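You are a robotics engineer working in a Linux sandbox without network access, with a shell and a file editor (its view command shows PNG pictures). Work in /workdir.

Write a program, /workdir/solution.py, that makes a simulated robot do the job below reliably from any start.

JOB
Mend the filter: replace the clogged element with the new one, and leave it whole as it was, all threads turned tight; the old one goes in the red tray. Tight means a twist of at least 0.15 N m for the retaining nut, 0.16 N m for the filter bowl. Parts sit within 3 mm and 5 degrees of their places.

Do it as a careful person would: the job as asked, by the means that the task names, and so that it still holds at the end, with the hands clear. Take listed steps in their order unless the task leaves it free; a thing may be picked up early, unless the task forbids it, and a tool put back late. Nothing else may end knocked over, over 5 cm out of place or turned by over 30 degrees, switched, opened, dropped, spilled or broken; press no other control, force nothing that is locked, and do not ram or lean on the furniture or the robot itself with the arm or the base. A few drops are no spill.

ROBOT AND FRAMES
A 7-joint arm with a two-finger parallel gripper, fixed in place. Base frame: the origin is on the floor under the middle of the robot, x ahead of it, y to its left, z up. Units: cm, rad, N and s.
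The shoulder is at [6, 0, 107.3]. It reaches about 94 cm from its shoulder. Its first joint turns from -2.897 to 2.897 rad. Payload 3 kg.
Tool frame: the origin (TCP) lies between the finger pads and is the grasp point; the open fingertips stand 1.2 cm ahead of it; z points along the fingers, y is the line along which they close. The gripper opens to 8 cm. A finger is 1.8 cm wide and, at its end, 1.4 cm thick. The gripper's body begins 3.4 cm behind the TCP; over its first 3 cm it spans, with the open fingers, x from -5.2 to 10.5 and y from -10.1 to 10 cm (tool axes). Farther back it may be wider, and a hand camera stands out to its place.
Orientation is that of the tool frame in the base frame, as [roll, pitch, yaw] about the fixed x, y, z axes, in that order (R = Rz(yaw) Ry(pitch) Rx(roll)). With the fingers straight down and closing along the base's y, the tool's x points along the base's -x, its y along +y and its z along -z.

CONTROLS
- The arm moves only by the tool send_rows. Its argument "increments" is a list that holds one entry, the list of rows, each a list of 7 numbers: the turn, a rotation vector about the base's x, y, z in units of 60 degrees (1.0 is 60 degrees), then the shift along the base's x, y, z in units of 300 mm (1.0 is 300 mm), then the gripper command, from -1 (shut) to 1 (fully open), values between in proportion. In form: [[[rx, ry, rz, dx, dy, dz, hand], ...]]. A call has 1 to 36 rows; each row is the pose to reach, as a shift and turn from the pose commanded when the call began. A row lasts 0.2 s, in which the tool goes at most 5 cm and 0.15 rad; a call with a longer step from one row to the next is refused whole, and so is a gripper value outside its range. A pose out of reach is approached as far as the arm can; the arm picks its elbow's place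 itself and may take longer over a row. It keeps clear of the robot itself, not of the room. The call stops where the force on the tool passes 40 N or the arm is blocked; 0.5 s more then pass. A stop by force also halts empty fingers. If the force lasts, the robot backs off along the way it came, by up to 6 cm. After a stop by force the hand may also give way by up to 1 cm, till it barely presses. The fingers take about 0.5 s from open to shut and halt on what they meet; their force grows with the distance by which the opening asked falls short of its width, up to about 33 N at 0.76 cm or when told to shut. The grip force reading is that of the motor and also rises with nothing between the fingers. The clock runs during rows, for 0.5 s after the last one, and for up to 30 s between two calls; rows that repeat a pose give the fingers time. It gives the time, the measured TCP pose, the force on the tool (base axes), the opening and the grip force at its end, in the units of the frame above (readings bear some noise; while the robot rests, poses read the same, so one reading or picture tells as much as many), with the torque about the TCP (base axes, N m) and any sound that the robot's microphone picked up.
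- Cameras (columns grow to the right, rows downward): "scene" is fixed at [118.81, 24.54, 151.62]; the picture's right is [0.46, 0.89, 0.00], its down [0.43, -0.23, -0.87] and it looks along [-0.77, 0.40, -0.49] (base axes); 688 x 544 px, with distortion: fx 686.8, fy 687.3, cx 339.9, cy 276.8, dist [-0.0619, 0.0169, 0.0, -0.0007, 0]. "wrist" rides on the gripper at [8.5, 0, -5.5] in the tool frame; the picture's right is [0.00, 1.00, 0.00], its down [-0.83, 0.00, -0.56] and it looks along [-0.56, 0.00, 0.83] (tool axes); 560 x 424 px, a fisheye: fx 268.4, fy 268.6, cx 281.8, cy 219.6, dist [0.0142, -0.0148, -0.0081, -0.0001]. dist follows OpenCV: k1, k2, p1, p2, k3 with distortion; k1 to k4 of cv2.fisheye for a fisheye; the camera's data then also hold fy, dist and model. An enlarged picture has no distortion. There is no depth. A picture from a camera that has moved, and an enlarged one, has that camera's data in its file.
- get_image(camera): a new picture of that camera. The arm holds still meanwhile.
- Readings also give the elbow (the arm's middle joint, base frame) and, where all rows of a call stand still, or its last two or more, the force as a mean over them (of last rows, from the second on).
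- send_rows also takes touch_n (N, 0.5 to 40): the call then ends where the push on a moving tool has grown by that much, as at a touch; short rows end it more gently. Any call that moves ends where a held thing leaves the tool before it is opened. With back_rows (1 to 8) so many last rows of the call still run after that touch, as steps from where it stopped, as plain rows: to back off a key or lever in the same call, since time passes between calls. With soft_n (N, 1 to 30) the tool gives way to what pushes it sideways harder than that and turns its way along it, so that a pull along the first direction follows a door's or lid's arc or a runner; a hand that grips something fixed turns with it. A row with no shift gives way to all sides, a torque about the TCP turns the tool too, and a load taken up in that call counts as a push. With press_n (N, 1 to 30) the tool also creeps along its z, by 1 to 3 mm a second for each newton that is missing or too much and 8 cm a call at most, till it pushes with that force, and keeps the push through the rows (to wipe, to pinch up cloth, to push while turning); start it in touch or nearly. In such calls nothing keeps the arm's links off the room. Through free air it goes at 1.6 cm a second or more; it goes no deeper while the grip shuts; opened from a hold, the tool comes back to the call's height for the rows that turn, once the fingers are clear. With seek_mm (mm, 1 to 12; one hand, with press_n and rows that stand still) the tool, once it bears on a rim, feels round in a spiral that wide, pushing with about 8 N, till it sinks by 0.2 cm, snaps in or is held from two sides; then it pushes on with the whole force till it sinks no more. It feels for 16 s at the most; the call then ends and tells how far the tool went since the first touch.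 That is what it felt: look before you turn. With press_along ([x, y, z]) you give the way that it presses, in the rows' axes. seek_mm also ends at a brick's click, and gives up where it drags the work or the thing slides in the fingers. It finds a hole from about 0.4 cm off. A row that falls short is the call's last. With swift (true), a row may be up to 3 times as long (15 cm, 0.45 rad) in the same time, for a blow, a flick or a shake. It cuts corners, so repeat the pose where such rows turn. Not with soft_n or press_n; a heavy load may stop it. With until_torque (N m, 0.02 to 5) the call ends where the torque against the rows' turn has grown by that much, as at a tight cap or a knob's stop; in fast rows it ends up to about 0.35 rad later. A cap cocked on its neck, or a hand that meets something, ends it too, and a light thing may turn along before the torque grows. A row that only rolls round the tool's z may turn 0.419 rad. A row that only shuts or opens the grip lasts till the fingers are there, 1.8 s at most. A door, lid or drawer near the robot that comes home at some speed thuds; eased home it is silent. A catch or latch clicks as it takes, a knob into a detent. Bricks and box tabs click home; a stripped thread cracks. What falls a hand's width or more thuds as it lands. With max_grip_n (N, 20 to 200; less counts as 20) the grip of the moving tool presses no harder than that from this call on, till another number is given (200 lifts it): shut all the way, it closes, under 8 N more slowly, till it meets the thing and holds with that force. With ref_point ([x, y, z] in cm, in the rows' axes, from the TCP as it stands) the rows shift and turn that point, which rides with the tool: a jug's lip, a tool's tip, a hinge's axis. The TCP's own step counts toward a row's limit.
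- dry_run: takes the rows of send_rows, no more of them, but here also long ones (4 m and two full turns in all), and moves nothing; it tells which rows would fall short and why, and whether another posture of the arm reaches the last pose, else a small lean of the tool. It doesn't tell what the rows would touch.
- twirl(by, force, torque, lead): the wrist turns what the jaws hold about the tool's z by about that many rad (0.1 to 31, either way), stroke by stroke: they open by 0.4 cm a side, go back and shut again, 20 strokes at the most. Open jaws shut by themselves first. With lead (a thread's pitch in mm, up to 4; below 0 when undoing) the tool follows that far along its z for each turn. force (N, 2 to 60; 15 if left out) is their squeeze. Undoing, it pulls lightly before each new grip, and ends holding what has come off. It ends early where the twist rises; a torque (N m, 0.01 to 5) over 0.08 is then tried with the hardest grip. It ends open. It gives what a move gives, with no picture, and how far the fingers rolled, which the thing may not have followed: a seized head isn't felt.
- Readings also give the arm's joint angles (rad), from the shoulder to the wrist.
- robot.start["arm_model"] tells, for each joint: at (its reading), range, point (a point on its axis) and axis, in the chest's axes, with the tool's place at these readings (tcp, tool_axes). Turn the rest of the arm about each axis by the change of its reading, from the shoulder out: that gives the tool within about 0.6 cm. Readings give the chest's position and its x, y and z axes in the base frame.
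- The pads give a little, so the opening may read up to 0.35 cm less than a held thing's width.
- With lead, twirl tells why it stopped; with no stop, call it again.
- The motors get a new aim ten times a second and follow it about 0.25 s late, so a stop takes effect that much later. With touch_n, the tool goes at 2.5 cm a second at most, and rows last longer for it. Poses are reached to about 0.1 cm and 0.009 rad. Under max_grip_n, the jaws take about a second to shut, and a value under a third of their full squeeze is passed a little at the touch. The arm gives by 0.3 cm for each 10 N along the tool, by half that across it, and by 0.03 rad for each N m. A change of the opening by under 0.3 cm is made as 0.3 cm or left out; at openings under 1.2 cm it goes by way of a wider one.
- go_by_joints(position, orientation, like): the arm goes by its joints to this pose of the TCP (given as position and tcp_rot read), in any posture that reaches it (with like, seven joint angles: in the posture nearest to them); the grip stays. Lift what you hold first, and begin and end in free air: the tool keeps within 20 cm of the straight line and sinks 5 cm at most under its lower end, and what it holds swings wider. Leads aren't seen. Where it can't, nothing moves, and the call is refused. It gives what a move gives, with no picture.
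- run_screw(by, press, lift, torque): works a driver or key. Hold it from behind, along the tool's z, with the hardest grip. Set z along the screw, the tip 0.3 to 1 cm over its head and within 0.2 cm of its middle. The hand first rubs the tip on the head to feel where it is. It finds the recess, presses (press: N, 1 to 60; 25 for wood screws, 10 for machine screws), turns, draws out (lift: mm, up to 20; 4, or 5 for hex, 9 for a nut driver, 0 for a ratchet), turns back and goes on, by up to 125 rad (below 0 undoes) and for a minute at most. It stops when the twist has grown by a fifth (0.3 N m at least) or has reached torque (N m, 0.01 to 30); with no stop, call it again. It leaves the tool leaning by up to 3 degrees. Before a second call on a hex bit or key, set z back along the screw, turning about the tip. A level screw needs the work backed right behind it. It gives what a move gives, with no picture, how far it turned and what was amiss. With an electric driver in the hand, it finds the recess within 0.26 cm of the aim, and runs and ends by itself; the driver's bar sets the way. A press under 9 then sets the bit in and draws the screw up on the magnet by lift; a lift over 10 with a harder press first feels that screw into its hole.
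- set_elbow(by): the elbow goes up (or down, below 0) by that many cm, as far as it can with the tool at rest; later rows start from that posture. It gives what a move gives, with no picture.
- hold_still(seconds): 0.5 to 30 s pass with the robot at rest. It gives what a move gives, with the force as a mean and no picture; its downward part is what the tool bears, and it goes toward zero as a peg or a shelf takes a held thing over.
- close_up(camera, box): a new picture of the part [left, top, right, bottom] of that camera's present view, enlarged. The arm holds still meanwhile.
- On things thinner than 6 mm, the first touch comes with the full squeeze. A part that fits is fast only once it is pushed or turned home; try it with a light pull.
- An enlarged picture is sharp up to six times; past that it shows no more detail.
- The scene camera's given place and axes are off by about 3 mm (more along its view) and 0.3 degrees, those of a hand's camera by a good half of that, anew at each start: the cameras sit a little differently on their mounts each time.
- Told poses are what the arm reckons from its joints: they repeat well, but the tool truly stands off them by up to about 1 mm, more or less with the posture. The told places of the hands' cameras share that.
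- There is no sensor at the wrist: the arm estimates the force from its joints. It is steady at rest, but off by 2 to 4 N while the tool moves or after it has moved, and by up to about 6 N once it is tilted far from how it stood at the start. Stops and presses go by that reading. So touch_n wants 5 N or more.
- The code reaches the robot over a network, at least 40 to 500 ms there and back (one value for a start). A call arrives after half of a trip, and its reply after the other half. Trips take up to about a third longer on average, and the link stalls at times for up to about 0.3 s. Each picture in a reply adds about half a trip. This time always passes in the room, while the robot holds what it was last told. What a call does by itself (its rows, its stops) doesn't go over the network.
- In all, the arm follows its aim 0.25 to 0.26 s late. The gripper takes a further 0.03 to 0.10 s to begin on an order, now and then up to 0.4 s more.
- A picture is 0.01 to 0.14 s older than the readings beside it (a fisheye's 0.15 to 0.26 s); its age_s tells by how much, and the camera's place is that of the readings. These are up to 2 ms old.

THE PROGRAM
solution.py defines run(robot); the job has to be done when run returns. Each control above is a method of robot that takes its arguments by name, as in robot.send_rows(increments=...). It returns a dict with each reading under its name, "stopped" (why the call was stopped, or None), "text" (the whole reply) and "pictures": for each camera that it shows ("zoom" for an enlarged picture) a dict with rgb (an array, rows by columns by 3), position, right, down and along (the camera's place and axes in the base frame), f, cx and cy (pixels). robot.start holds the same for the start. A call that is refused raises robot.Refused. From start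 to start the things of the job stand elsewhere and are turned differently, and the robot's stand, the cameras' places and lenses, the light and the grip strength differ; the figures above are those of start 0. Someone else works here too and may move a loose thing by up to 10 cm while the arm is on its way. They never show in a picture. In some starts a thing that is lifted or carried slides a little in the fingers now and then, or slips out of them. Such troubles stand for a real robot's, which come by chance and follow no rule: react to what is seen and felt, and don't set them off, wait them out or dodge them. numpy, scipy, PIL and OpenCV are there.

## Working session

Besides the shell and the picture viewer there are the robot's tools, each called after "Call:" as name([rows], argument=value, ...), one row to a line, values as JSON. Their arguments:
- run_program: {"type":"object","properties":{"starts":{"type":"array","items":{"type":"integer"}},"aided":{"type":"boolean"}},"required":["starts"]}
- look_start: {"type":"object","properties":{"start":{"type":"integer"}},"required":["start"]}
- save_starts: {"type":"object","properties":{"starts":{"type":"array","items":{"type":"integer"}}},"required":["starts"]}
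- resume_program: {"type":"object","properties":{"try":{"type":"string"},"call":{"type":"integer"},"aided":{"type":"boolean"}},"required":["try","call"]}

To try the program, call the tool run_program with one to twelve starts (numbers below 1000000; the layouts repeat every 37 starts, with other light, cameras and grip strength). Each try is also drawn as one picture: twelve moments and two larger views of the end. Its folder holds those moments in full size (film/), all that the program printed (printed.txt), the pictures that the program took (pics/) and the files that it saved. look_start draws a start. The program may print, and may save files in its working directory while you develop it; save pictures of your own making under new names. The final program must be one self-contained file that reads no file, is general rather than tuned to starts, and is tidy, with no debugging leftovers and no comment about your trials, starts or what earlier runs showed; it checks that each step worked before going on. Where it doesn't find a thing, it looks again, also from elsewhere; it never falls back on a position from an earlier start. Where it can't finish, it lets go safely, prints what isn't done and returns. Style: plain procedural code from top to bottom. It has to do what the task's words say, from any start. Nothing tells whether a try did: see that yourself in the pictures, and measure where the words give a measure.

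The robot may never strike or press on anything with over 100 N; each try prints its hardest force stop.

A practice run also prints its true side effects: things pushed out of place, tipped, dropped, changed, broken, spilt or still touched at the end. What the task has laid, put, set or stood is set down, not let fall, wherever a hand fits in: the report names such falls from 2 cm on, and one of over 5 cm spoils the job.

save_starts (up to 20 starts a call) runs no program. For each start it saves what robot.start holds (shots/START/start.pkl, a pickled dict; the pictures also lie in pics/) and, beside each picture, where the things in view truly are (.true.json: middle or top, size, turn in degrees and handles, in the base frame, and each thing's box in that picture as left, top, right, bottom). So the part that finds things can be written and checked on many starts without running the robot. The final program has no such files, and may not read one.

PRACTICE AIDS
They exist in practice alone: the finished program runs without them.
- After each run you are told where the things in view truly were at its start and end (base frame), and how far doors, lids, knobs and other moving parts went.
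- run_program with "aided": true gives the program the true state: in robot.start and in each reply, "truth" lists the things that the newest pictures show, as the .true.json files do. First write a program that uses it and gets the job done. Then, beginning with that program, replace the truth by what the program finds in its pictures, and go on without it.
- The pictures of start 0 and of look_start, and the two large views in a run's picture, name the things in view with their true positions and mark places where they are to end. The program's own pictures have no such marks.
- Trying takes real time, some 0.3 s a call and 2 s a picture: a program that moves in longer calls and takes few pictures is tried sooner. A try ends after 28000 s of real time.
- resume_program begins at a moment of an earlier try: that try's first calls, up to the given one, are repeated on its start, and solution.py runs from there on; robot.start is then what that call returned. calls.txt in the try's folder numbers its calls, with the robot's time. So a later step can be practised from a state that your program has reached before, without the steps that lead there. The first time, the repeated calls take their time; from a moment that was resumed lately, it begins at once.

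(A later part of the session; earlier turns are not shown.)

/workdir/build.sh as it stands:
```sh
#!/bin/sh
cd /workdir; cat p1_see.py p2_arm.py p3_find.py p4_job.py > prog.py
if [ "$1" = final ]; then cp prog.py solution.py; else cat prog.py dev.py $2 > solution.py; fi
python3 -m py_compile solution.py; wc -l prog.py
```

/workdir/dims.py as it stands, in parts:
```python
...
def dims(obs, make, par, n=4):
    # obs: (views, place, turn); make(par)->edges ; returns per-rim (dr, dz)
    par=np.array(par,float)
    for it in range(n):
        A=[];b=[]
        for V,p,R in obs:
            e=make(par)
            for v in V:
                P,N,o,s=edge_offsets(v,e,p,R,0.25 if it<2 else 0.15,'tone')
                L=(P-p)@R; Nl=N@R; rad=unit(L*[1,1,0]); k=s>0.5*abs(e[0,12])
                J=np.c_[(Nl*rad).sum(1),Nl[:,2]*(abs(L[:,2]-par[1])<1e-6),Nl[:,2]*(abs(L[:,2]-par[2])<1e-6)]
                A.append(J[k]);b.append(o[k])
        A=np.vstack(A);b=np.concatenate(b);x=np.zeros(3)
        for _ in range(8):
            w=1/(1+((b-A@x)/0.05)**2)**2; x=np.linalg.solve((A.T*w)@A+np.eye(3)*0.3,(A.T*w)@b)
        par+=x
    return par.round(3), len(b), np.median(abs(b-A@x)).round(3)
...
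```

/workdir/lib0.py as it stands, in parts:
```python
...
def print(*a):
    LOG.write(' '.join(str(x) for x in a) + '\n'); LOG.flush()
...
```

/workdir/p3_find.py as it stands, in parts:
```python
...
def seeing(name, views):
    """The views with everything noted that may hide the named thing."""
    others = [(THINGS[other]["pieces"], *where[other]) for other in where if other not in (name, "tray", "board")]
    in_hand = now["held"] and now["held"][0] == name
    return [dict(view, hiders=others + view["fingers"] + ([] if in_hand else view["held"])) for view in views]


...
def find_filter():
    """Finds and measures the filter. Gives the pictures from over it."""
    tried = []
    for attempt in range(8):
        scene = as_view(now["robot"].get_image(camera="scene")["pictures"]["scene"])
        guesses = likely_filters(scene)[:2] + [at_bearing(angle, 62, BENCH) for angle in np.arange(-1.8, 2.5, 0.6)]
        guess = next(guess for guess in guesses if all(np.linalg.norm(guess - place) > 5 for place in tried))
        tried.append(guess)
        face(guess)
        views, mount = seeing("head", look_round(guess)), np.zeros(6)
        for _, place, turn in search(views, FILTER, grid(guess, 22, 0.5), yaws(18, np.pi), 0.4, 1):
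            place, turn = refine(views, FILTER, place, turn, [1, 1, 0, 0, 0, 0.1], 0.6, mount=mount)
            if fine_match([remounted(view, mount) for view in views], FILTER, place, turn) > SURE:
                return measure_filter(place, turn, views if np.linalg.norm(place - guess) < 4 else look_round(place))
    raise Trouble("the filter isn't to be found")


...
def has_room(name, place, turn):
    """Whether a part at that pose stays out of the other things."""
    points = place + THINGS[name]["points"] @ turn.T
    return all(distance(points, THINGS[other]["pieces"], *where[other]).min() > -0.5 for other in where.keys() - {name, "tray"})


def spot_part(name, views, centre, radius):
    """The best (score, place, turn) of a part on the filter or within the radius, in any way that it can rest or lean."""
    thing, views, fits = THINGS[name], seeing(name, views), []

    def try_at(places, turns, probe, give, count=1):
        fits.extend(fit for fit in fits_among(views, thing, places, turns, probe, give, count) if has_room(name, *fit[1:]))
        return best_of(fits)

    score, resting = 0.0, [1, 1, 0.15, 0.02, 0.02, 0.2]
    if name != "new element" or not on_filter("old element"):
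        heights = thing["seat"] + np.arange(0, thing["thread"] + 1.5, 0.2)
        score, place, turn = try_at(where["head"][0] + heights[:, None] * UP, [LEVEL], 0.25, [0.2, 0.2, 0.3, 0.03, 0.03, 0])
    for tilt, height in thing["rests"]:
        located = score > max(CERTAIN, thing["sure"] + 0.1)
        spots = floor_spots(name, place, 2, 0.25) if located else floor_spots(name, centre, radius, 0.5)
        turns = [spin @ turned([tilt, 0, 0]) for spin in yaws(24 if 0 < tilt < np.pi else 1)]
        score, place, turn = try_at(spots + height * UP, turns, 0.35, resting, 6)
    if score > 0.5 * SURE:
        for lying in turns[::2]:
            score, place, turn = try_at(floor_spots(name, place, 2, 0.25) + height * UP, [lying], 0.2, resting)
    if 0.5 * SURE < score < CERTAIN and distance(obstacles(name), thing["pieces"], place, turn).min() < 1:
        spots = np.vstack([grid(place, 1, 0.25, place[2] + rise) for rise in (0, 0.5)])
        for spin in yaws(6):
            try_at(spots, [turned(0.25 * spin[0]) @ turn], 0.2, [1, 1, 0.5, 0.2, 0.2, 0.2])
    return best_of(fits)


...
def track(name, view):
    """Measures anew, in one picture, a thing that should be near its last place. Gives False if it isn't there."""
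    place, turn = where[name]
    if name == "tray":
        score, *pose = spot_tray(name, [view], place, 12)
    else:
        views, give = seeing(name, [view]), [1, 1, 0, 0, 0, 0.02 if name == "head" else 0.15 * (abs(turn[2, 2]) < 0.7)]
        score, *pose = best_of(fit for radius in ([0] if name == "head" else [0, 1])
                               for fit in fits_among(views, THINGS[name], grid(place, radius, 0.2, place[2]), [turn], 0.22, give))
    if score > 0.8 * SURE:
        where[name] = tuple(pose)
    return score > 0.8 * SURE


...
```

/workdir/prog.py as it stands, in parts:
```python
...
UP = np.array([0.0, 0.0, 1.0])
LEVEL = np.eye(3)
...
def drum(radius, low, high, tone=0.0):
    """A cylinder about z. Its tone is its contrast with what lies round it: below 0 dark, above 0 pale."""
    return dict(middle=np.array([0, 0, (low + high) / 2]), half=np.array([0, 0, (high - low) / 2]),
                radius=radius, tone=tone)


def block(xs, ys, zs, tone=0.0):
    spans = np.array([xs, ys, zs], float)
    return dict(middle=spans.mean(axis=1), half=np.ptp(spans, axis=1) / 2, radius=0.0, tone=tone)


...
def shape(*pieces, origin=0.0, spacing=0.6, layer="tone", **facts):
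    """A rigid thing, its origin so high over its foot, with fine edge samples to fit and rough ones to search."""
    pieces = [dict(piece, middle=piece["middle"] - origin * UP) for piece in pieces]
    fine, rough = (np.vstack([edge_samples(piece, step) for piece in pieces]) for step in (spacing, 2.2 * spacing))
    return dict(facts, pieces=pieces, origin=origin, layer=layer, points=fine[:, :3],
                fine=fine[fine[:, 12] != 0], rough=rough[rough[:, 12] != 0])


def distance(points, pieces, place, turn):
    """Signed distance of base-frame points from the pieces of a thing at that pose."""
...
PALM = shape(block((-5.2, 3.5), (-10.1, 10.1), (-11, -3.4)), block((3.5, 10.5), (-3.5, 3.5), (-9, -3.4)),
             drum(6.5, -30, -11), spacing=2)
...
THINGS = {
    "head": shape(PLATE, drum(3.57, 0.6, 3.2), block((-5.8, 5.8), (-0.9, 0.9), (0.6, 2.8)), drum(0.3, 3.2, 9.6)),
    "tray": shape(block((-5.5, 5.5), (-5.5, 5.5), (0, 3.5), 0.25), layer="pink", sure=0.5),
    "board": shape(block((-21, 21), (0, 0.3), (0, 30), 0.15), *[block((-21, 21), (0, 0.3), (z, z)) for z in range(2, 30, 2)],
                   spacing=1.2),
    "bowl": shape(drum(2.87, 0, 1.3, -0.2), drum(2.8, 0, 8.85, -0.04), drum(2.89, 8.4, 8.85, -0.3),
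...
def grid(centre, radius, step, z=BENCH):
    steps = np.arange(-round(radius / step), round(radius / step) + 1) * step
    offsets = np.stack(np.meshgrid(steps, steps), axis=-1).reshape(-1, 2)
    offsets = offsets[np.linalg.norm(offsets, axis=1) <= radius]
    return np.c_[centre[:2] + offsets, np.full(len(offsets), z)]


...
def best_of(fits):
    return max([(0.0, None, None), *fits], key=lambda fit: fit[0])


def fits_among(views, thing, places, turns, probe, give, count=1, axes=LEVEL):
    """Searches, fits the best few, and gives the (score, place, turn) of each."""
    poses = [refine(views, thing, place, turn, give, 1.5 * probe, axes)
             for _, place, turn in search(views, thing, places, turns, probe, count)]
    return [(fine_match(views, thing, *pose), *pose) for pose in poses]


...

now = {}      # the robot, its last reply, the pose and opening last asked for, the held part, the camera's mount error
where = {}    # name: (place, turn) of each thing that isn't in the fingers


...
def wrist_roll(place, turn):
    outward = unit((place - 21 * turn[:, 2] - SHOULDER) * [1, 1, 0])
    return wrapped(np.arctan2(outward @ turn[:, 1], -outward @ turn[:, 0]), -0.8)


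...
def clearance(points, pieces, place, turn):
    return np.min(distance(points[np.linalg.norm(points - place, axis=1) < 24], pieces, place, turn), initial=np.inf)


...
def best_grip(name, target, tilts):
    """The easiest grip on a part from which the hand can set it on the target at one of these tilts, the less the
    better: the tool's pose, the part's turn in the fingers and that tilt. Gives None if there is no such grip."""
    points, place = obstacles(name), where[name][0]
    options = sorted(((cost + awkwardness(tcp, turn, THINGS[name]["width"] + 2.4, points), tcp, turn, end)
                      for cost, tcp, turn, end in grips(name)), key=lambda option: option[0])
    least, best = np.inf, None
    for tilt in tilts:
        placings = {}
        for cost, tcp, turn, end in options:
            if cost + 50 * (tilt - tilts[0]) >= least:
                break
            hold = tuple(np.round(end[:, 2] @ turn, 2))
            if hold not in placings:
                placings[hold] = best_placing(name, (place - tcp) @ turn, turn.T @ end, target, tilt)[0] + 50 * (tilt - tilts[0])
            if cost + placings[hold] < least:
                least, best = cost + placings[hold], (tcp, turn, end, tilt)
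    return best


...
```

```bash
cd /workdir && grep "nut" runs/032_start68/log.txt | grep -E "height" | tail -8 | cut -c1-120; awk 'length>120 {print FILENAME":"FNR": "$0}' p1_see.py p2_arm.py p3_find.py p4_job.py; python3 - <<'E'
import ast,re
src=open('/workdir/prog.py').read(); t=ast.parse(src)
names=[n.name for n in t.body if isinstance(n,(ast.FunctionDef,ast.ClassDef))]
for n in t.body:
    if isinstance(n,ast.Assign):
        names+= [x.id for tg in n.targets for x in ast.walk(tg) if isinstance(x,ast.Name)]
print([n for n in names if len(re.findall(r'\b'+n+r'\b',src))<2])
for f in [n for n in ast.walk(t) if isinstance(n,ast.FunctionDef)]:
    st={x.id for x in ast.walk(f) if isinstance(x,ast.Name) and isinstance(x.ctx,ast.Store)}|{a.arg for a in f.args.args}
    ld={x.id for x in ast.walk(f) if isinstance(x,ast.Name) and isinstance(x.ctx,ast.Load)}
    if st-ld-{'_'}: print(f.name,st-ld-{'_'})
E
```

```text
 729.3  height nut -0.02 1.00 true [63.0, 35.3, 83.3] tilt 0 yaw 42.0
 737.8  height nut 0.01 1.00 true [63.0, 35.3, 83.3] tilt 0 yaw 42.0
 739.0  height nut 0.02 1.00 true [63.0, 35.3, 83.3] tilt 0 yaw 42.0
 741.8  height nut -0.01 0.99 true [63.0, 35.3, 83.3] tilt 0 yaw 42.0
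 760.2  height nut 0.04 1.00 true [63.0, 35.3, 83.3] tilt 0 yaw 7.0
 764.2  height nut 0.02 1.00 true [63.0, 35.3, 83.3] tilt 0 yaw 7.0
 765.4  height nut -0.01 1.00 true [63.0, 35.3, 83.3] tilt 0 yaw 7.0
 768.2  height nut 0.00 1.00 true [63.0, 35.3, 83.3] tilt 0 yaw 7.0
p1_see.py:71:         nearest = np.minimum(nearest, np.hypot(np.maximum(flat, 0), np.maximum(z, 0)) + np.minimum(np.maximum(flat, z), 0))
p1_see.py:96:     "board": shape(block((-21, 21), (0, 0.3), (0, 30), 0.15), *[block((-21, 21), (0, 0.3), (z, z)) for z in range(2, 30, 2)],
p1_see.py:106:     "new element": shape(drum(1.98, 0, 0.4, -0.25), drum(1.85, 0.4, 4.8, -0.08), drum(1.98, 4.8, 5.2, -0.45), origin=2.6,
p1_see.py:159:     return np.any([distance(steps, *hider).min(axis=1) < margin for hider in hiders] + [np.zeros(len(points), bool)], axis=0)
p1_see.py:174:     """The outline samples of a thing at one pose that nothing hides, and that have no piece of like tone behind them."""
p1_see.py:220:     drop = (profile[:, :-6] - profile[:, 6:]) / (profile.mean(axis=1) * tone + 1e-9)[:, None] * profile.all(axis=1)[:, None]
p2_arm.py:81:     count = int(max(np.linalg.norm(end[0] - start[0]) / step, (abs(spin) + np.linalg.norm(leans[1] - leans[0])) / 0.13)) + 1
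p2_arm.py:102:         if stopped or np.linalg.norm(now["aim"][0] - batch[-1][0]) > 1 or np.trace(now["aim"][1].T @ batch[-1][1]) < 2.99:
p2_arm.py:203:     failures = sum(max(0, np.trace(turn.T @ way) - 2) for spot, way in now["barred"] if np.linalg.norm((spot - place)[:2]) < 4)
p2_arm.py:205:             + 2 * max(0, 1.5 - over_bench) + 0.2 * crowding + 10 * failures + 0.03 * (wrist_roll(place, turn) + 0.8) ** 2)
p2_arm.py:211:     return all(clearance(points, *body) > 0.7 for body in bodies) and clearance(points, PALM["pieces"], place, turn) > 1.5
p3_find.py:6: VANTAGES = [(16, 3), (-14, 3), (0, -10), (0, 12), (36, -5), (-36, -5)]     # cm from the filter, along the bench and back
p3_find.py:119:     return all(distance(points, THINGS[other]["pieces"], *where[other]).min() > -0.5 for other in where.keys() - {name, "tray"})
p3_find.py:123:     """The best (score, place, turn) of a part on the filter or within the radius, in any way that it can rest or lean."""
p3_find.py:127:         fits.extend(fit for fit in fits_among(views, thing, places, turns, probe, give, count) if has_room(name, *fit[1:]))
p3_find.py:133:         score, place, turn = try_at(where["head"][0] + heights[:, None] * UP, [LEVEL], 0.25, [0.2, 0.2, 0.3, 0.03, 0.03, 0])
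p3_find.py:178:                                for fit in fits_among(views, THINGS[name], grid(place, radius, 0.2, place[2]), [turn], 0.22, give))
p3_find.py:190:     score, place, turn = best_of(fits_among(seeing(name, [view]), thing, places, [LEVEL], 0.18, [0.03, 0.03, 0.5, 0, 0, 0]))
p3_find.py:203:     score, place, _ = best_of(fits_among(seeing(name, [view]), THINGS[name], places, [turn], 0.17, [0.1, 0.05, 0.5, 0, 0, 0],
p4_job.py:31:             yield cost, tips + (1.2 * np.cos(lean) + 0.9 * abs(np.sin(lean))) * UP, np.c_[np.cross(closing, along), closing, along], end
p4_job.py:62:                 placings[hold] = best_placing(name, (place - tcp) @ turn, turn.T @ end, target, tilt)[0] + 50 * (tilt - tilts[0])
p4_job.py:235:     """Brings the open fingers round a part on the filter, upright and on its axis, from another side at each attempt."""
['run']
find_filter {'attempt'}
```

```bash
cd /workdir && cp prog.py bak/prog_032.py && python3 - <<'E'
def sub(f,a,b):
    s=open(f).read(); assert s.count(a)==1,(f,a,s.count(a)); open(f,'w').write(s.replace(a,b))
f='p1_see.py'
sub(f,'''        nearest = np.minimum(nearest, np.hypot(np.maximum(flat, 0), np.maximum(z, 0)) + np.minimum(np.maximum(flat, z), 0))
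''','''        solid = np.hypot(np.maximum(flat, 0), np.maximum(z, 0)) + np.minimum(np.maximum(flat, z), 0)
        nearest = np.minimum(nearest, solid)
''')
sub(f,'''    "board": shape(block((-21, 21), (0, 0.3), (0, 30), 0.15), *[block((-21, 21), (0, 0.3), (z, z)) for z in range(2, 30, 2)],
                   spacing=1.2),''','''    "board": shape(block((-21, 21), (0, 0.3), (0, 30), 0.15),
                   *[block((-21, 21), (0, 0.3), (z, z)) for z in range(2, 30, 2)], spacing=1.2),''')
sub(f,'''drum(1.98, 4.8, 5.2, -0.45), origin=2.6,
                         width=3.95, grip=1.7, side_grip=1.4, rests=[(0, 2.6), (np.pi / 2, 1.98)], seat=5.8, thread=0.0,
                         sure=0.6),''','''drum(1.98, 4.8, 5.2, -0.45),
                         origin=2.6, width=3.95, grip=1.7, side_grip=1.4, rests=[(0, 2.6), (np.pi / 2, 1.98)],
                         seat=5.8, thread=0.0, sure=0.6),''')
sub(f,'''    return np.any([distance(steps, *hider).min(axis=1) < margin for hider in hiders] + [np.zeros(len(points), bool)], axis=0)
''','''    blocked = np.zeros(len(points), bool)
    for hider in hiders:
        blocked |= distance(steps, *hider).min(axis=1) < margin
    return blocked
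''')
sub(f,'''"""The outline samples of a thing at one pose that nothing hides, and that have no piece of like tone behind them."""''',
 '''"""The outline samples of a thing at one pose that nothing hides, with no piece of like tone behind them."""''')
sub(f,'''    drop = (profile[:, :-6] - profile[:, 6:]) / (profile.mean(axis=1) * tone + 1e-9)[:, None] * profile.all(axis=1)[:, None]
''','''    drop = (profile[:, :-6] - profile[:, 6:]) / (profile.mean(axis=1) * tone + 1e-9)[:, None]
    drop *= profile.all(axis=1)[:, None]
''')
f='p2_arm.py'
sub(f,'''    count = int(max(np.linalg.norm(end[0] - start[0]) / step, (abs(spin) + np.linalg.norm(leans[1] - leans[0])) / 0.13)) + 1
''','''    turning = abs(spin) + np.linalg.norm(leans[1] - leans[0])
    count = int(max(np.linalg.norm(end[0] - start[0]) / step, turning / 0.13)) + 1
''')
sub(f,'''        if stopped or np.linalg.norm(now["aim"][0] - batch[-1][0]) > 1 or np.trace(now["aim"][1].T @ batch[-1][1]) < 2.99:
''','''        short = np.linalg.norm(now["aim"][0] - batch[-1][0]) > 1 or np.trace(now["aim"][1].T @ batch[-1][1]) < 2.99
        if stopped or short:
''')
sub(f,'''    failures = sum(max(0, np.trace(turn.T @ way) - 2) for spot, way in now["barred"] if np.linalg.norm((spot - place)[:2]) < 4)
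''','''    failures = sum(max(0, np.trace(turn.T @ way) - 2)
                   for spot, way in now["barred"] if np.linalg.norm((spot - place)[:2]) < 4)
''')
sub(f,'''            + 2 * max(0, 1.5 - over_bench) + 0.2 * crowding + 10 * failures + 0.03 * (wrist_roll(place, turn) + 0.8) ** 2)
''','''            + 2 * max(0, 1.5 - over_bench) + 0.2 * crowding + 10 * failures
            + 0.03 * (wrist_roll(place, turn) + 0.8) ** 2)
''')
sub(f,'''    return all(clearance(points, *body) > 0.7 for body in bodies) and clearance(points, PALM["pieces"], place, turn) > 1.5
''','''    return (all(clearance(points, *body) > 0.7 for body in bodies)
            and clearance(points, PALM["pieces"], place, turn) > 1.5)
''')
sub(f,'''now = {}      # the robot, its last reply, the pose and opening last asked for, the held part, the camera's mount error
where = {}    # name: (place, turn) of each thing that isn't in the fingers
''','''# now holds the robot, its last reply, the pose (aim) and opening last asked for, the held part as (name, place and turn
# in the tool's frame), the error of the hand camera's mount, the tool poses that have failed (barred), the places of
# the bench that aren't bare (taken), the tops of bulky things there (clutter), and which attempt at a step this is.
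now = {}
where = {}    # name: (place, turn) of each thing that isn't in the fingers
''')
f='p3_find.py'
sub(f,'''(-36, -5)]     # cm from the filter, along the bench and back''','''(-36, -5)]     # from the filter: along the bench, back''')
sub(f,'''    return all(distance(points, THINGS[other]["pieces"], *where[other]).min() > -0.5 for other in where.keys() - {name, "tray"})
''','''    return all(distance(points, THINGS[other]["pieces"], *where[other]).min() > -0.5
               for other in where.keys() - {name, "tray"})
''')
sub(f,'''"""The best (score, place, turn) of a part on the filter or within the radius, in any way that it can rest or lean."""''',
'''"""The best (score, place, turn) of a part on the filter or within the radius, however it may rest or lean."""''')
sub(f,'''        fits.extend(fit for fit in fits_among(views, thing, places, turns, probe, give, count) if has_room(name, *fit[1:]))
''','''        found = fits_among(views, thing, places, turns, probe, give, count)
        fits.extend(fit for fit in found if has_room(name, *fit[1:]))
''')
sub(f,'''        heights = thing["seat"] + np.arange(0, thing["thread"] + 1.5, 0.2)
        score, place, turn = try_at(where["head"][0] + heights[:, None] * UP, [LEVEL], 0.25, [0.2, 0.2, 0.3, 0.03, 0.03, 0])
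''','''        spots = where["head"][0] + (thing["seat"] + np.arange(0, thing["thread"] + 1.5, 0.2))[:, None] * UP
        score, place, turn = try_at(spots, [LEVEL], 0.25, [0.2, 0.2, 0.3, 0.03, 0.03, 0])
''')
sub(f,'''        score, *pose = best_of(fit for radius in ([0] if name == "head" else [0, 1])
                               for fit in fits_among(views, THINGS[name], grid(place, radius, 0.2, place[2]), [turn], 0.22, give))
''','''        grids = [grid(place, radius, 0.2, place[2]) for radius in ([0] if name == "head" else [0, 1])]
        score, *pose = best_of(fit for spots in grids
                               for fit in fits_among(views, THINGS[name], spots, [turn], 0.22, give))
''')
sub(f,'''    score, place, turn = best_of(fits_among(seeing(name, [view]), thing, places, [LEVEL], 0.18, [0.03, 0.03, 0.5, 0, 0, 0]))
''','''    give = [0.03, 0.03, 0.5, 0, 0, 0]
    score, place, turn = best_of(fits_among(seeing(name, [view]), thing, places, [LEVEL], 0.18, give))
''')
sub(f,'''    score, place, _ = best_of(fits_among(seeing(name, [view]), THINGS[name], places, [turn], 0.17, [0.1, 0.05, 0.5, 0, 0, 0],
                                         axes=tool))
''','''    give = [0.1, 0.05, 0.5, 0, 0, 0]
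    score, place, _ = best_of(fits_among(seeing(name, [view]), THINGS[name], places, [turn], 0.17, give, axes=tool))
''')
sub(f,'for attempt in range(8):','for _ in range(8):')
f='p4_job.py'
sub(f,'''            yield cost, tips + (1.2 * np.cos(lean) + 0.9 * abs(np.sin(lean))) * UP, np.c_[np.cross(closing, along), closing, along], end
''','''            tcp = tips + (1.2 * np.cos(lean) + 0.9 * abs(np.sin(lean))) * UP
            yield cost, tcp, np.c_[np.cross(closing, along), closing, along], end
''')
sub(f,'''        placings = {}
        for cost, tcp, turn, end in options:
            if cost + 50 * (tilt - tilts[0]) >= least:''','''        placings, extra = {}, 50 * (tilt - tilts[0])
        for cost, tcp, turn, end in options:
            if cost + extra >= least:''')
sub(f,'target, tilt)[0] + 50 * (tilt - tilts[0])','target, tilt)[0] + extra')
sub(f,'''"""Brings the open fingers round a part on the filter, upright and on its axis, from another side at each attempt."""''',
'''"""Brings the fingers closely round a part on the filter, upright, from another side at each attempt."""''')
E
./build.sh final; awk 'length>120 {print FILENAME":"FNR": "$0}' solution.py; grep -n -i -E "truth|debug|open\(|start [0-9]|trial|TODO" solution.py; diff bak/prog_032.py solution.py | grep -c '^[<>]'; sed -n '/^def find_filter/,/^def measure_filter/p' solution.py
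```

```text
1138 prog.py
82
def find_filter():
    """Finds and measures the filter. Gives the pictures from over it."""
    tried = []
    for _ in range(8):
        scene = as_view(now["robot"].get_image(camera="scene")["pictures"]["scene"])
        guesses = likely_filters(scene)[:2] + [at_bearing(angle, 62, BENCH) for angle in np.arange(-1.8, 2.5, 0.6)]
        guess = next(guess for guess in guesses if all(np.linalg.norm(guess - place) > 5 for place in tried))
        tried.append(guess)
        face(guess)
        views, mount = seeing("head", look_round(guess)), np.zeros(6)
        for _, place, turn in search(views, FILTER, grid(guess, 22, 0.5), yaws(18, np.pi), 0.4, 1):
            place, turn = refine(views, FILTER, place, turn, [1, 1, 0, 0, 0, 0.1], 0.6, mount=mount)
            if fine_match([remounted(view, mount) for view in views], FILTER, place, turn) > SURE:
                return measure_filter(place, turn, views if np.linalg.norm(place - guess) < 4 else look_round(place))
    raise Trouble("the filter isn't to be found")


def measure_filter(place, turn, views):
```

Call:
run_program(starts=[111,187,263,339,415,491,567,643,719,795,871,947])

```text
start 111: the program ran to its end; ended at 972 s after 330 calls; force stops 0; side effects: none; picture: runs/033_start111/film.png
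truly, at the start (base frame, cm): new element middle [38.8, 79.9, 76.6], turned 54.0 degrees; retaining nut middle [34.7, 68.0, 83.3], turned 0.0 degrees; filter bowl middle [34.7, 68.0, 82.7], turned 0.0 degrees; clogged element middle [34.7, 68.0, 79.8], turned 0.0 degrees; red tray top [19.7, 70.0, 74.4], turned 180.0 degrees
truly, at the end (base frame, cm): new element middle [34.7, 68.0, 79.8], turned -21.0 degrees; retaining nut middle [34.7, 68.0, 83.3], turned -10.0 degrees; filter bowl middle [34.7, 68.0, 82.7], turned 18.0 degrees; clogged element middle [19.7, 70.0, 77.0], turned 0.0 degrees; red tray top [19.7, 70.0, 74.4], turned 180.0 degrees; waste tray middle [19.7, 70.0, 75.7], turned 0.0 degrees; lens clip middle [4.5, 57.0, 74.9], turned 0.0 degrees; long scan lens middle [3.5, 64.5, 75.3], turned 0.0 degrees; clamp ring middle [9.0, 72.0, 74.4], turned 180.0 degrees; lens clip middle [-1.5, 57.0, 74.9], turned 0.0 degrees; polygon mirror middle [0.5, 72.0, 74.6], turned 0.0 degrees; rotor nut middle [9.0, 80.0, 74.8], turned 0.0 degrees; beam sensor middle [0.5, 80.0, 75.5], turned 0.0 degrees
truly, parts that move: air supply lever turns from 0 (shut) to 90 (open) degrees: 0 at the start, 0 to 0 on the way, 0 at the end
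The filter is mended: new element in, nut and bowl tight, old element in the tray.

start 187: the program ran to its end; ended at 999 s after 323 calls; force stops 0; side effects: none; picture: runs/033_start187/film.png
truly, at the start (base frame, cm): new element middle [35.3, 61.8, 76.6], turned -161.0 degrees; retaining nut middle [29.7, 73.0, 83.3], turned 0.0 degrees; filter bowl middle [29.7, 73.0, 82.7], turned 0.0 degrees; clogged element middle [29.7, 73.0, 79.8], turned 0.0 degrees; red tray top [14.7, 75.0, 74.4], turned -180.0 degrees
truly, at the end (base frame, cm): new element middle [29.7, 73.0, 79.8], turned -161.0 degrees; retaining nut middle [29.7, 73.0, 83.3], turned 13.0 degrees; filter bowl middle [29.7, 73.0, 82.7], turned 27.0 degrees; clogged element middle [14.7, 75.0, 77.0], turned 135.0 degrees; red tray top [14.7, 75.0, 74.4], turned 180.0 degrees; lens clip middle [-0.5, 62.0, 74.9], turned 0.0 degrees; waste tray middle [14.7, 75.0, 75.7], turned 0.0 degrees; long scan lens middle [-1.5, 69.5, 75.3], turned 0.0 degrees; clamp ring middle [4.0, 77.0, 74.4], turned -180.0 degrees; lens clip middle [-6.5, 62.0, 74.9], turned 0.0 degrees; polygon mirror middle [-4.5, 77.0, 74.6], turned 0.0 degrees; rotor nut middle [4.0, 85.0, 74.8], turned 0.0 degrees; beam sensor middle [-4.5, 85.0, 75.5], turned 0.0 degrees; leaflet middle [32.7, 95.4, 87.3], turned -3.0 degrees
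truly, parts that move: air supply lever turns from 0 (shut) to 90 (open) degrees: 0 at the start, 0 to 0 on the way, 0 at the end
The filter is mended: new element in, nut and bowl tight, old element in the tray.

start 263: the program ran to its end; ended at 1021 s after 331 calls; force stops 0; side effects: none; picture: runs/033_start263/film.png
truly, at the start (base frame, cm): new element middle [51.7, 61.7, 76.6], turned 127.0 degrees; retaining nut middle [34.7, 68.0, 83.3], turned 0.0 degrees; filter bowl middle [34.7, 68.0, 82.7], turned 0.0 degrees; clogged element middle [34.7, 68.0, 79.8], turned 0.0 degrees; red tray top [19.7, 70.0, 74.4], turned 180.0 degrees
truly, at the end (base frame, cm): new element middle [34.7, 68.0, 79.8], turned 130.0 degrees; retaining nut middle [34.7, 68.0, 83.3], turned -154.0 degrees; filter bowl middle [34.7, 68.0, 82.7], turned 20.0 degrees; clogged element middle [19.8, 70.1, 77.0], turned 134.0 degrees; red tray top [19.7, 70.0, 74.4], turned 180.0 degrees; waste tray middle [19.7, 70.0, 75.7], turned 0.0 degrees; lens clip middle [4.5, 57.0, 74.9], turned 0.0 degrees; long scan lens middle [3.5, 64.5, 75.3], turned 0.0 degrees; clamp ring middle [9.0, 72.0, 74.4], turned 180.0 degrees; lens clip middle [-1.5, 57.0, 74.9], turned 0.0 degrees; rotor nut middle [9.0, 80.0, 74.8], turned 0.0 degrees; polygon mirror middle [0.5, 72.0, 74.6], turned 0.0 degrees; beam sensor middle [0.5, 80.0, 75.5], turned 0.0 degrees; leaflet middle [38.8, 87.8, 87.3], turned 2.0 degrees
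truly, parts that move: air supply lever turns from 0 (shut) to 90 (open) degrees: 0 at the start, 0 to 0 on the way, 0 at the end
The filter is mended: new element in, nut and bowl tight, old element in the tray.

start 339: the program ran to its end; ended at 1100 s after 346 calls; force stops 0; side effects: none; picture: runs/033_start339/film.png
truly, at the start (base frame, cm): new element middle [39.8, 68.8, 76.6], turned 131.0 degrees; retaining nut middle [19.7, 78.0, 83.3], turned 0.0 degrees; filter bowl middle [19.7, 78.0, 82.7], turned 0.0 degrees; clogged element middle [19.7, 78.0, 79.8], turned 0.0 degrees; red tray top [4.7, 80.0, 74.4], turned 180.0 degrees
truly, at the end (base frame, cm): new element middle [19.7, 78.0, 79.8], turned 145.0 degrees; retaining nut middle [19.7, 78.0, 83.3], turned 144.0 degrees; filter bowl middle [19.7, 78.0, 82.7], turned 142.0 degrees; clogged element middle [4.8, 79.3, 77.0], turned 150.0 degrees; red tray top [4.7, 80.0, 74.4], turned 180.0 degrees; lens clip middle [-10.5, 67.0, 74.9], turned 0.0 degrees; waste tray middle [4.7, 80.0, 75.7], turned 0.0 degrees; long scan lens middle [-11.5, 74.5, 75.3], turned 0.0 degrees; lens clip middle [-16.5, 67.0, 74.9], turned 0.0 degrees; clamp ring middle [-6.0, 82.0, 74.4], turned 180.0 degrees; polygon mirror middle [-14.5, 82.0, 74.6], turned 0.0 degrees; rotor nut middle [-6.0, 90.0, 74.8], turned 0.0 degrees; beam sensor middle [-14.5, 90.0, 75.5], turned 0.0 degrees
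truly, parts that move: air supply lever turns from 0 (shut) to 90 (open) degrees: 0 at the start, 0 to 0 on the way, 0 at the end
Trying again, as the new element isn't where it was.
The filter is mended: new element in, nut and bowl tight, old element in the tray.

start 415: the program ran to its end; ended at 1046 s after 327 calls; force stops 0; side effects: none; picture: runs/033_start415/film.png
truly, at the start (base frame, cm): new element middle [41.3, 67.8, 76.6], turned 90.0 degrees; retaining nut middle [29.7, 68.0, 83.3], turned 0.0 degrees; filter bowl middle [29.7, 68.0, 82.7], turned 0.0 degrees; clogged element middle [29.7, 68.0, 79.8], turned 0.0 degrees; red tray top [14.7, 70.0, 74.4], turned -180.0 degrees
truly, at the end (base frame, cm): new element middle [29.8, 68.0, 79.8], turned 76.0 degrees; retaining nut middle [29.7, 68.0, 83.3], turned -71.0 degrees; filter bowl middle [29.7, 68.0, 82.7], turned 40.0 degrees; clogged element middle [14.8, 69.9, 77.0], turned 150.0 degrees; red tray top [14.7, 70.0, 74.4], turned 180.0 degrees; waste tray middle [14.7, 70.0, 75.7], turned 0.0 degrees; lens clip middle [-0.5, 57.0, 74.9], turned 0.0 degrees; long scan lens middle [-1.5, 64.5, 75.3], turned 0.0 degrees; clamp ring middle [4.0, 72.0, 74.4], turned -180.0 degrees; lens clip middle [-6.5, 57.0, 74.9], turned 0.0 degrees; rotor nut middle [4.0, 80.0, 74.8], turned 0.0 degrees; polygon mirror middle [-4.5, 72.0, 74.6], turned 0.0 degrees; beam sensor middle [-4.5, 80.0, 75.5], turned 0.0 degrees; leaflet middle [23.8, 94.5, 87.3], turned 0.0 degrees
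truly, parts that move: air supply lever turns from 0 (shut) to 90 (open) degrees: 0 at the start, 0 to 0 on the way, 0 at the end
The filter is mended: new element in, nut and bowl tight, old element in the tray.

start 491: the program ran to its end; ended at 1013 s after 332 calls; force stops 0; side effects: none; picture: runs/033_start491/film.png
truly, at the start (base frame, cm): new element middle [35.7, 58.5, 76.6], turned 5.0 degrees; retaining nut middle [29.7, 68.0, 83.3], turned 0.0 degrees; filter bowl middle [29.7, 68.0, 82.7], turned 0.0 degrees; clogged element middle [29.7, 68.0, 79.8], turned 0.0 degrees; red tray top [14.7, 70.0, 74.4], turned 180.0 degrees
truly, at the end (base frame, cm): new element middle [29.8, 68.0, 79.8], turned 5.0 degrees; retaining nut middle [29.7, 68.0, 83.3], turned -89.0 degrees; filter bowl middle [29.7, 68.0, 82.7], turned 13.0 degrees; clogged element middle [14.7, 70.1, 77.0], turned 0.0 degrees; red tray top [14.7, 70.0, 74.4], turned 180.0 degrees; waste tray middle [14.7, 70.0, 75.7], turned 0.0 degrees; lens clip middle [-0.5, 57.0, 74.9], turned 0.0 degrees; long scan lens middle [-1.5, 64.5, 75.3], turned 0.0 degrees; clamp ring middle [4.0, 72.0, 74.4], turned 180.0 degrees; lens clip middle [-6.5, 57.0, 74.9], turned 0.0 degrees; rotor nut middle [4.0, 80.0, 74.8], turned 0.0 degrees; polygon mirror middle [-4.5, 72.0, 74.6], turned 0.0 degrees; beam sensor middle [-4.5, 80.0, 75.5], turned 0.0 degrees; leaflet middle [23.0, 94.5, 87.3], turned -3.0 degrees
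truly, parts that move: air supply lever turns from 0 (shut) to 90 (open) degrees: 0 at the start, 0 to 0 on the way, 0 at the end
The filter is mended: new element in, nut and bowl tight, old element in the tray.

start 567: the program ran to its end; ended at 1081 s after 351 calls; force stops 0; side effects: none; picture: runs/033_start567/film.png
truly, at the start (base frame, cm): new element middle [25.0, 62.8, 76.6], turned -146.0 degrees; retaining nut middle [24.7, 73.0, 83.3], turned 0.0 degrees; filter bowl middle [24.7, 73.0, 82.7], turned 0.0 degrees; clogged element middle [24.7, 73.0, 79.8], turned 0.0 degrees; red tray top [9.7, 75.0, 74.4], turned 180.0 degrees; lens clip middle [-5.5, 62.0, 74.9], turned 0.0 degrees; lens clip middle [-11.5, 62.0, 74.9], turned 0.0 degrees; long scan lens middle [-6.5, 69.5, 75.3], turned 0.0 degrees
truly, at the end (base frame, cm): new element middle [24.7, 73.0, 79.8], turned -147.0 degrees; retaining nut middle [24.7, 73.0, 83.3], turned -16.0 degrees; filter bowl middle [24.7, 73.0, 82.7], turned 9.0 degrees; clogged element middle [9.8, 75.0, 77.0], turned 30.0 degrees; red tray top [9.7, 75.0, 74.4], turned 180.0 degrees; waste tray middle [9.7, 75.0, 75.7], turned 0.0 degrees; lens clip middle [-5.5, 62.0, 74.9], turned 0.0 degrees; long scan lens middle [-6.5, 69.5, 75.3], turned 0.0 degrees; clamp ring middle [-1.0, 77.0, 74.4], turned 180.0 degrees; lens clip middle [-11.5, 62.0, 74.9], turned 0.0 degrees; polygon mirror middle [-9.5, 77.0, 74.6], turned 0.0 degrees; rotor nut middle [-1.0, 85.0, 74.8], turned 0.0 degrees; beam sensor middle [-9.5, 85.0, 75.5], turned 0.0 degrees
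truly, parts that move: air supply lever turns from 0 (shut) to 90 (open) degrees: 0 at the start, 0 to 0 on the way, 0 at the end
Trying again, as the nut isn't where it was.
The filter is mended: new element in, nut and bowl tight, old element in the tray.

start 643: the program ran to its end; ended at 1112 s after 359 calls; force stops 0; side effects: none; picture: runs/033_start643/film.png
truly, at the start (base frame, cm): new element middle [36.5, 57.9, 76.6], turned -138.0 degrees; retaining nut middle [29.7, 68.0, 83.3], turned 0.0 degrees; filter bowl middle [29.7, 68.0, 82.7], turned 0.0 degrees; clogged element middle [29.7, 68.0, 79.8], turned 0.0 degrees; red tray top [14.7, 70.0, 74.4], turned -180.0 degrees; lens clip middle [-0.5, 57.0, 74.9], turned 0.0 degrees; lens clip middle [-6.5, 57.0, 74.9], turned 0.0 degrees; long scan lens middle [-1.5, 64.5, 75.3], turned 0.0 degrees; waste tray middle [14.7, 70.0, 75.7], turned 0.0 degrees; clamp ring middle [4.0, 72.0, 74.4], turned -180.0 degrees; polygon mirror middle [-4.5, 72.0, 74.6], turned 0.0 degrees
truly, at the end (base frame, cm): new element middle [29.7, 68.0, 79.8], turned -131.0 degrees; retaining nut middle [29.7, 68.0, 83.3], turned 3.0 degrees; filter bowl middle [29.7, 68.0, 82.7], turned 24.0 degrees; clogged element middle [14.7, 70.0, 77.0], turned 15.0 degrees; red tray top [14.7, 70.0, 74.4], turned 180.0 degrees; waste tray middle [14.7, 70.0, 75.7], turned 0.0 degrees; lens clip middle [-0.5, 57.0, 74.9], turned 0.0 degrees; long scan lens middle [-1.5, 64.5, 75.3], turned 0.0 degrees; clamp ring middle [4.0, 72.0, 74.4], turned -180.0 degrees; lens clip middle [-6.5, 57.0, 74.9], turned 0.0 degrees; rotor nut middle [4.0, 80.0, 74.8], turned 0.0 degrees; polygon mirror middle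 [-4.5, 72.0, 74.6], turned 0.0 degrees; beam sensor middle [-4.5, 80.0, 75.5], turned 0.0 degrees; leaflet middle [20.2, 96.7, 87.3], turned 4.0 degrees
truly, parts that move: air supply lever turns from 0 (shut) to 90 (open) degrees: 0 at the start, 0 to 0 on the way, 0 at the end
Trying again, as the nut slipped out of the fingers.
Trying again, as the nut isn't where it was.
The filter is mended: new element in, nut and bowl tight, old element in the tray.

start 719: the program ran to its end; ended at 953 s after 333 calls; force stops 0; side effects: none; picture: runs/033_start719/film.png
truly, at the start (base frame, cm): new element middle [75.4, 19.4, 76.6], turned -41.0 degrees; retaining nut middle [68.0, 30.3, 83.3], turned -90.0 degrees; filter bowl middle [68.0, 30.3, 82.7], turned -90.0 degrees; clogged element middle [68.0, 30.3, 79.8], turned -90.0 degrees; red tray top [70.0, 45.3, 74.4], turned 90.0 degrees
truly, at the end (base frame, cm): new element middle [68.0, 30.4, 79.8], turned -101.0 degrees; retaining nut middle [68.0, 30.3, 83.3], turned -176.0 degrees; filter bowl middle [68.0, 30.3, 82.7], turned -50.0 degrees; clogged element middle [70.0, 45.3, 77.0], turned -90.0 degrees; red tray top [70.0, 45.3, 74.4], turned 90.0 degrees; waste tray middle [70.0, 45.3, 75.7], turned -90.0 degrees; lens clip middle [57.0, 60.5, 74.9], turned -90.0 degrees; clamp ring middle [72.0, 56.0, 74.4], turned 90.0 degrees; long scan lens middle [64.5, 61.5, 75.3], turned -90.0 degrees; lens clip middle [57.0, 66.5, 74.9], turned -90.0 degrees; rotor nut middle [80.0, 56.0, 74.8], turned -90.0 degrees; polygon mirror middle [72.0, 64.5, 74.6], turned -90.0 degrees
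truly, parts that move: air supply lever turns from 0 (shut) to 90 (open) degrees: 0 at the start, 0 to 0 on the way, 0 at the end
The filter is mended: new element in, nut and bowl tight, old element in the tray.

start 795: the program ran to its end; ended at 1110 s after 329 calls; force stops 0; side effects: none; picture: runs/033_start795/film.png
truly, at the start (base frame, cm): new element middle [37.1, 76.3, 76.6], turned 108.0 degrees; retaining nut middle [24.7, 73.0, 83.3], turned 0.0 degrees; filter bowl middle [24.7, 73.0, 82.7], turned 0.0 degrees; clogged element middle [24.7, 73.0, 79.8], turned 0.0 degrees; red tray top [9.7, 75.0, 74.4], turned -180.0 degrees; lens clip middle [-5.5, 62.0, 74.9], turned 0.0 degrees; lens clip middle [-11.5, 62.0, 74.9], turned 0.0 degrees; long scan lens middle [-6.5, 69.5, 75.3], turned 0.0 degrees; waste tray middle [9.7, 75.0, 75.7], turned 0.0 degrees; clamp ring middle [-1.0, 77.0, 74.4], turned -180.0 degrees
truly, at the end (base frame, cm): new element middle [24.7, 73.0, 79.8], turned 125.0 degrees; retaining nut middle [24.7, 73.0, 83.3], turned -111.0 degrees; filter bowl middle [24.7, 73.0, 82.7], turned 9.0 degrees; clogged element middle [9.8, 75.0, 77.0], turned 0.0 degrees; red tray top [9.7, 75.0, 74.4], turned -180.0 degrees; waste tray middle [9.7, 75.0, 75.7], turned 0.0 degrees; lens clip middle [-5.5, 62.0, 74.9], turned 0.0 degrees; long scan lens middle [-6.5, 69.5, 75.3], turned 0.0 degrees; clamp ring middle [-1.0, 77.0, 74.4], turned -180.0 degrees; lens clip middle [-11.5, 62.0, 74.9], turned 0.0 degrees; polygon mirror middle [-9.5, 77.0, 74.6], turned 0.0 degrees; rotor nut middle [-1.0, 85.0, 74.8], turned 0.0 degrees; beam sensor middle [-9.5, 85.0, 75.5], turned 0.0 degrees
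truly, parts that move: air supply lever turns from 0 (shut) to 90 (open) degrees: 0 at the start, 0 to 0 on the way, 0 at the end
The filter is mended: new element in, nut and bowl tight, old element in the tray.

start 871: the program ran to its end; ended at 971 s after 331 calls; force stops 0; side effects: none; picture: runs/033_start871/film.png
truly, at the start (base frame, cm): new element middle [61.8, 54.7, 76.6], turned -114.0 degrees; retaining nut middle [64.7, 43.0, 83.3], turned 0.0 degrees; filter bowl middle [64.7, 43.0, 82.7], turned 0.0 degrees; clogged element middle [64.7, 43.0, 79.8], turned 0.0 degrees; red tray top [49.7, 45.0, 74.4], turned -180.0 degrees; scan head plate middle [7.0, 45.0, 77.0], turned 0.0 degrees; leaflet middle [7.0, 76.9, 87.3], turned 0.0 degrees; beam sensor middle [30.5, 55.0, 75.5], turned 0.0 degrees; polygon mirror middle [30.5, 47.0, 74.6], turned 0.0 degrees; long scan lens middle [33.5, 39.5, 75.3], turned 0.0 degrees; lens clip middle [28.5, 32.0, 74.9], turned 0.0 degrees; rotor nut middle [39.0, 55.0, 74.8], turned 0.0 degrees; clamp ring middle [39.0, 47.0, 74.4], turned -180.0 degrees; lens clip middle [34.5, 32.0, 74.9], turned 0.0 degrees
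truly, at the end (base frame, cm): new element middle [64.7, 43.0, 79.8], turned -144.0 degrees; retaining nut middle [64.7, 43.0, 83.3], turned 173.0 degrees; filter bowl middle [64.7, 43.0, 82.7], turned 17.0 degrees; clogged element middle [49.4, 45.1, 77.0], turned 0.0 degrees; red tray top [49.7, 45.0, 74.4], turned -180.0 degrees; waste tray middle [49.7, 45.0, 75.7], turned 0.0 degrees; clamp ring middle [39.0, 47.0, 74.4], turned -180.0 degrees; rotor nut middle [39.0, 55.0, 74.8], turned 0.0 degrees; long scan lens middle [33.5, 39.5, 75.3], turned 0.0 degrees; lens clip middle [34.5, 32.0, 74.9], turned 0.0 degrees; polygon mirror middle [30.5, 47.0, 74.6], turned 0.0 degrees; beam sensor middle [30.5, 55.0, 75.5], turned 0.0 degrees; lens clip middle [28.5, 32.0, 74.9], turned 0.0 degrees; leaflet middle [54.1, 77.1, 87.3], turned 14.0 degrees
truly, parts that move: air supply lever turns from 0 (shut) to 90 (open) degrees: 0 at the start, 0 to 0 on the way, 0 at the end
The filter is mended: new element in, nut and bowl tight, old element in the tray.

start 947: the program ran to its end; ended at 931 s after 328 calls; force stops 0; side effects: none; picture: runs/033_start947/film.png
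truly, at the start (base frame, cm): new element middle [9.5, 67.7, 76.6], turned 36.0 degrees; retaining nut middle [14.7, 78.0, 83.3], turned 0.0 degrees; filter bowl middle [14.7, 78.0, 82.7], turned 0.0 degrees; clogged element middle [14.7, 78.0, 79.8], turned 0.0 degrees; red tray top [-0.3, 80.0, 74.4], turned 180.0 degrees
truly, at the end (base frame, cm): new element middle [14.7, 78.0, 79.8], turned 35.0 degrees; retaining nut middle [14.7, 78.0, 83.3], turned -68.0 degrees; filter bowl middle [14.7, 78.0, 82.7], turned 18.0 degrees; clogged element middle [-0.3, 79.0, 77.0], turned -15.0 degrees; red tray top [-0.3, 80.0, 74.4], turned 180.0 degrees; lens clip middle [-15.5, 67.0, 74.9], turned 0.0 degrees; waste tray middle [-0.3, 80.0, 75.7], turned 0.0 degrees; long scan lens middle [-16.5, 74.5, 75.3], turned 0.0 degrees; lens clip middle [-21.5, 67.0, 74.9], turned 0.0 degrees; clamp ring middle [-11.0, 82.0, 74.4], turned 180.0 degrees; polygon mirror middle [-19.5, 82.0, 74.6], turned 0.0 degrees; rotor nut middle [-11.0, 90.0, 74.8], turned 0.0 degrees
truly, parts that move: air supply lever turns from 0 (shut) to 90 (open) degrees: 0 at the start, 0 to 0 on the way, 0 at the end
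The filter is mended: new element in, nut and bowl tight, old element in the tray.
```

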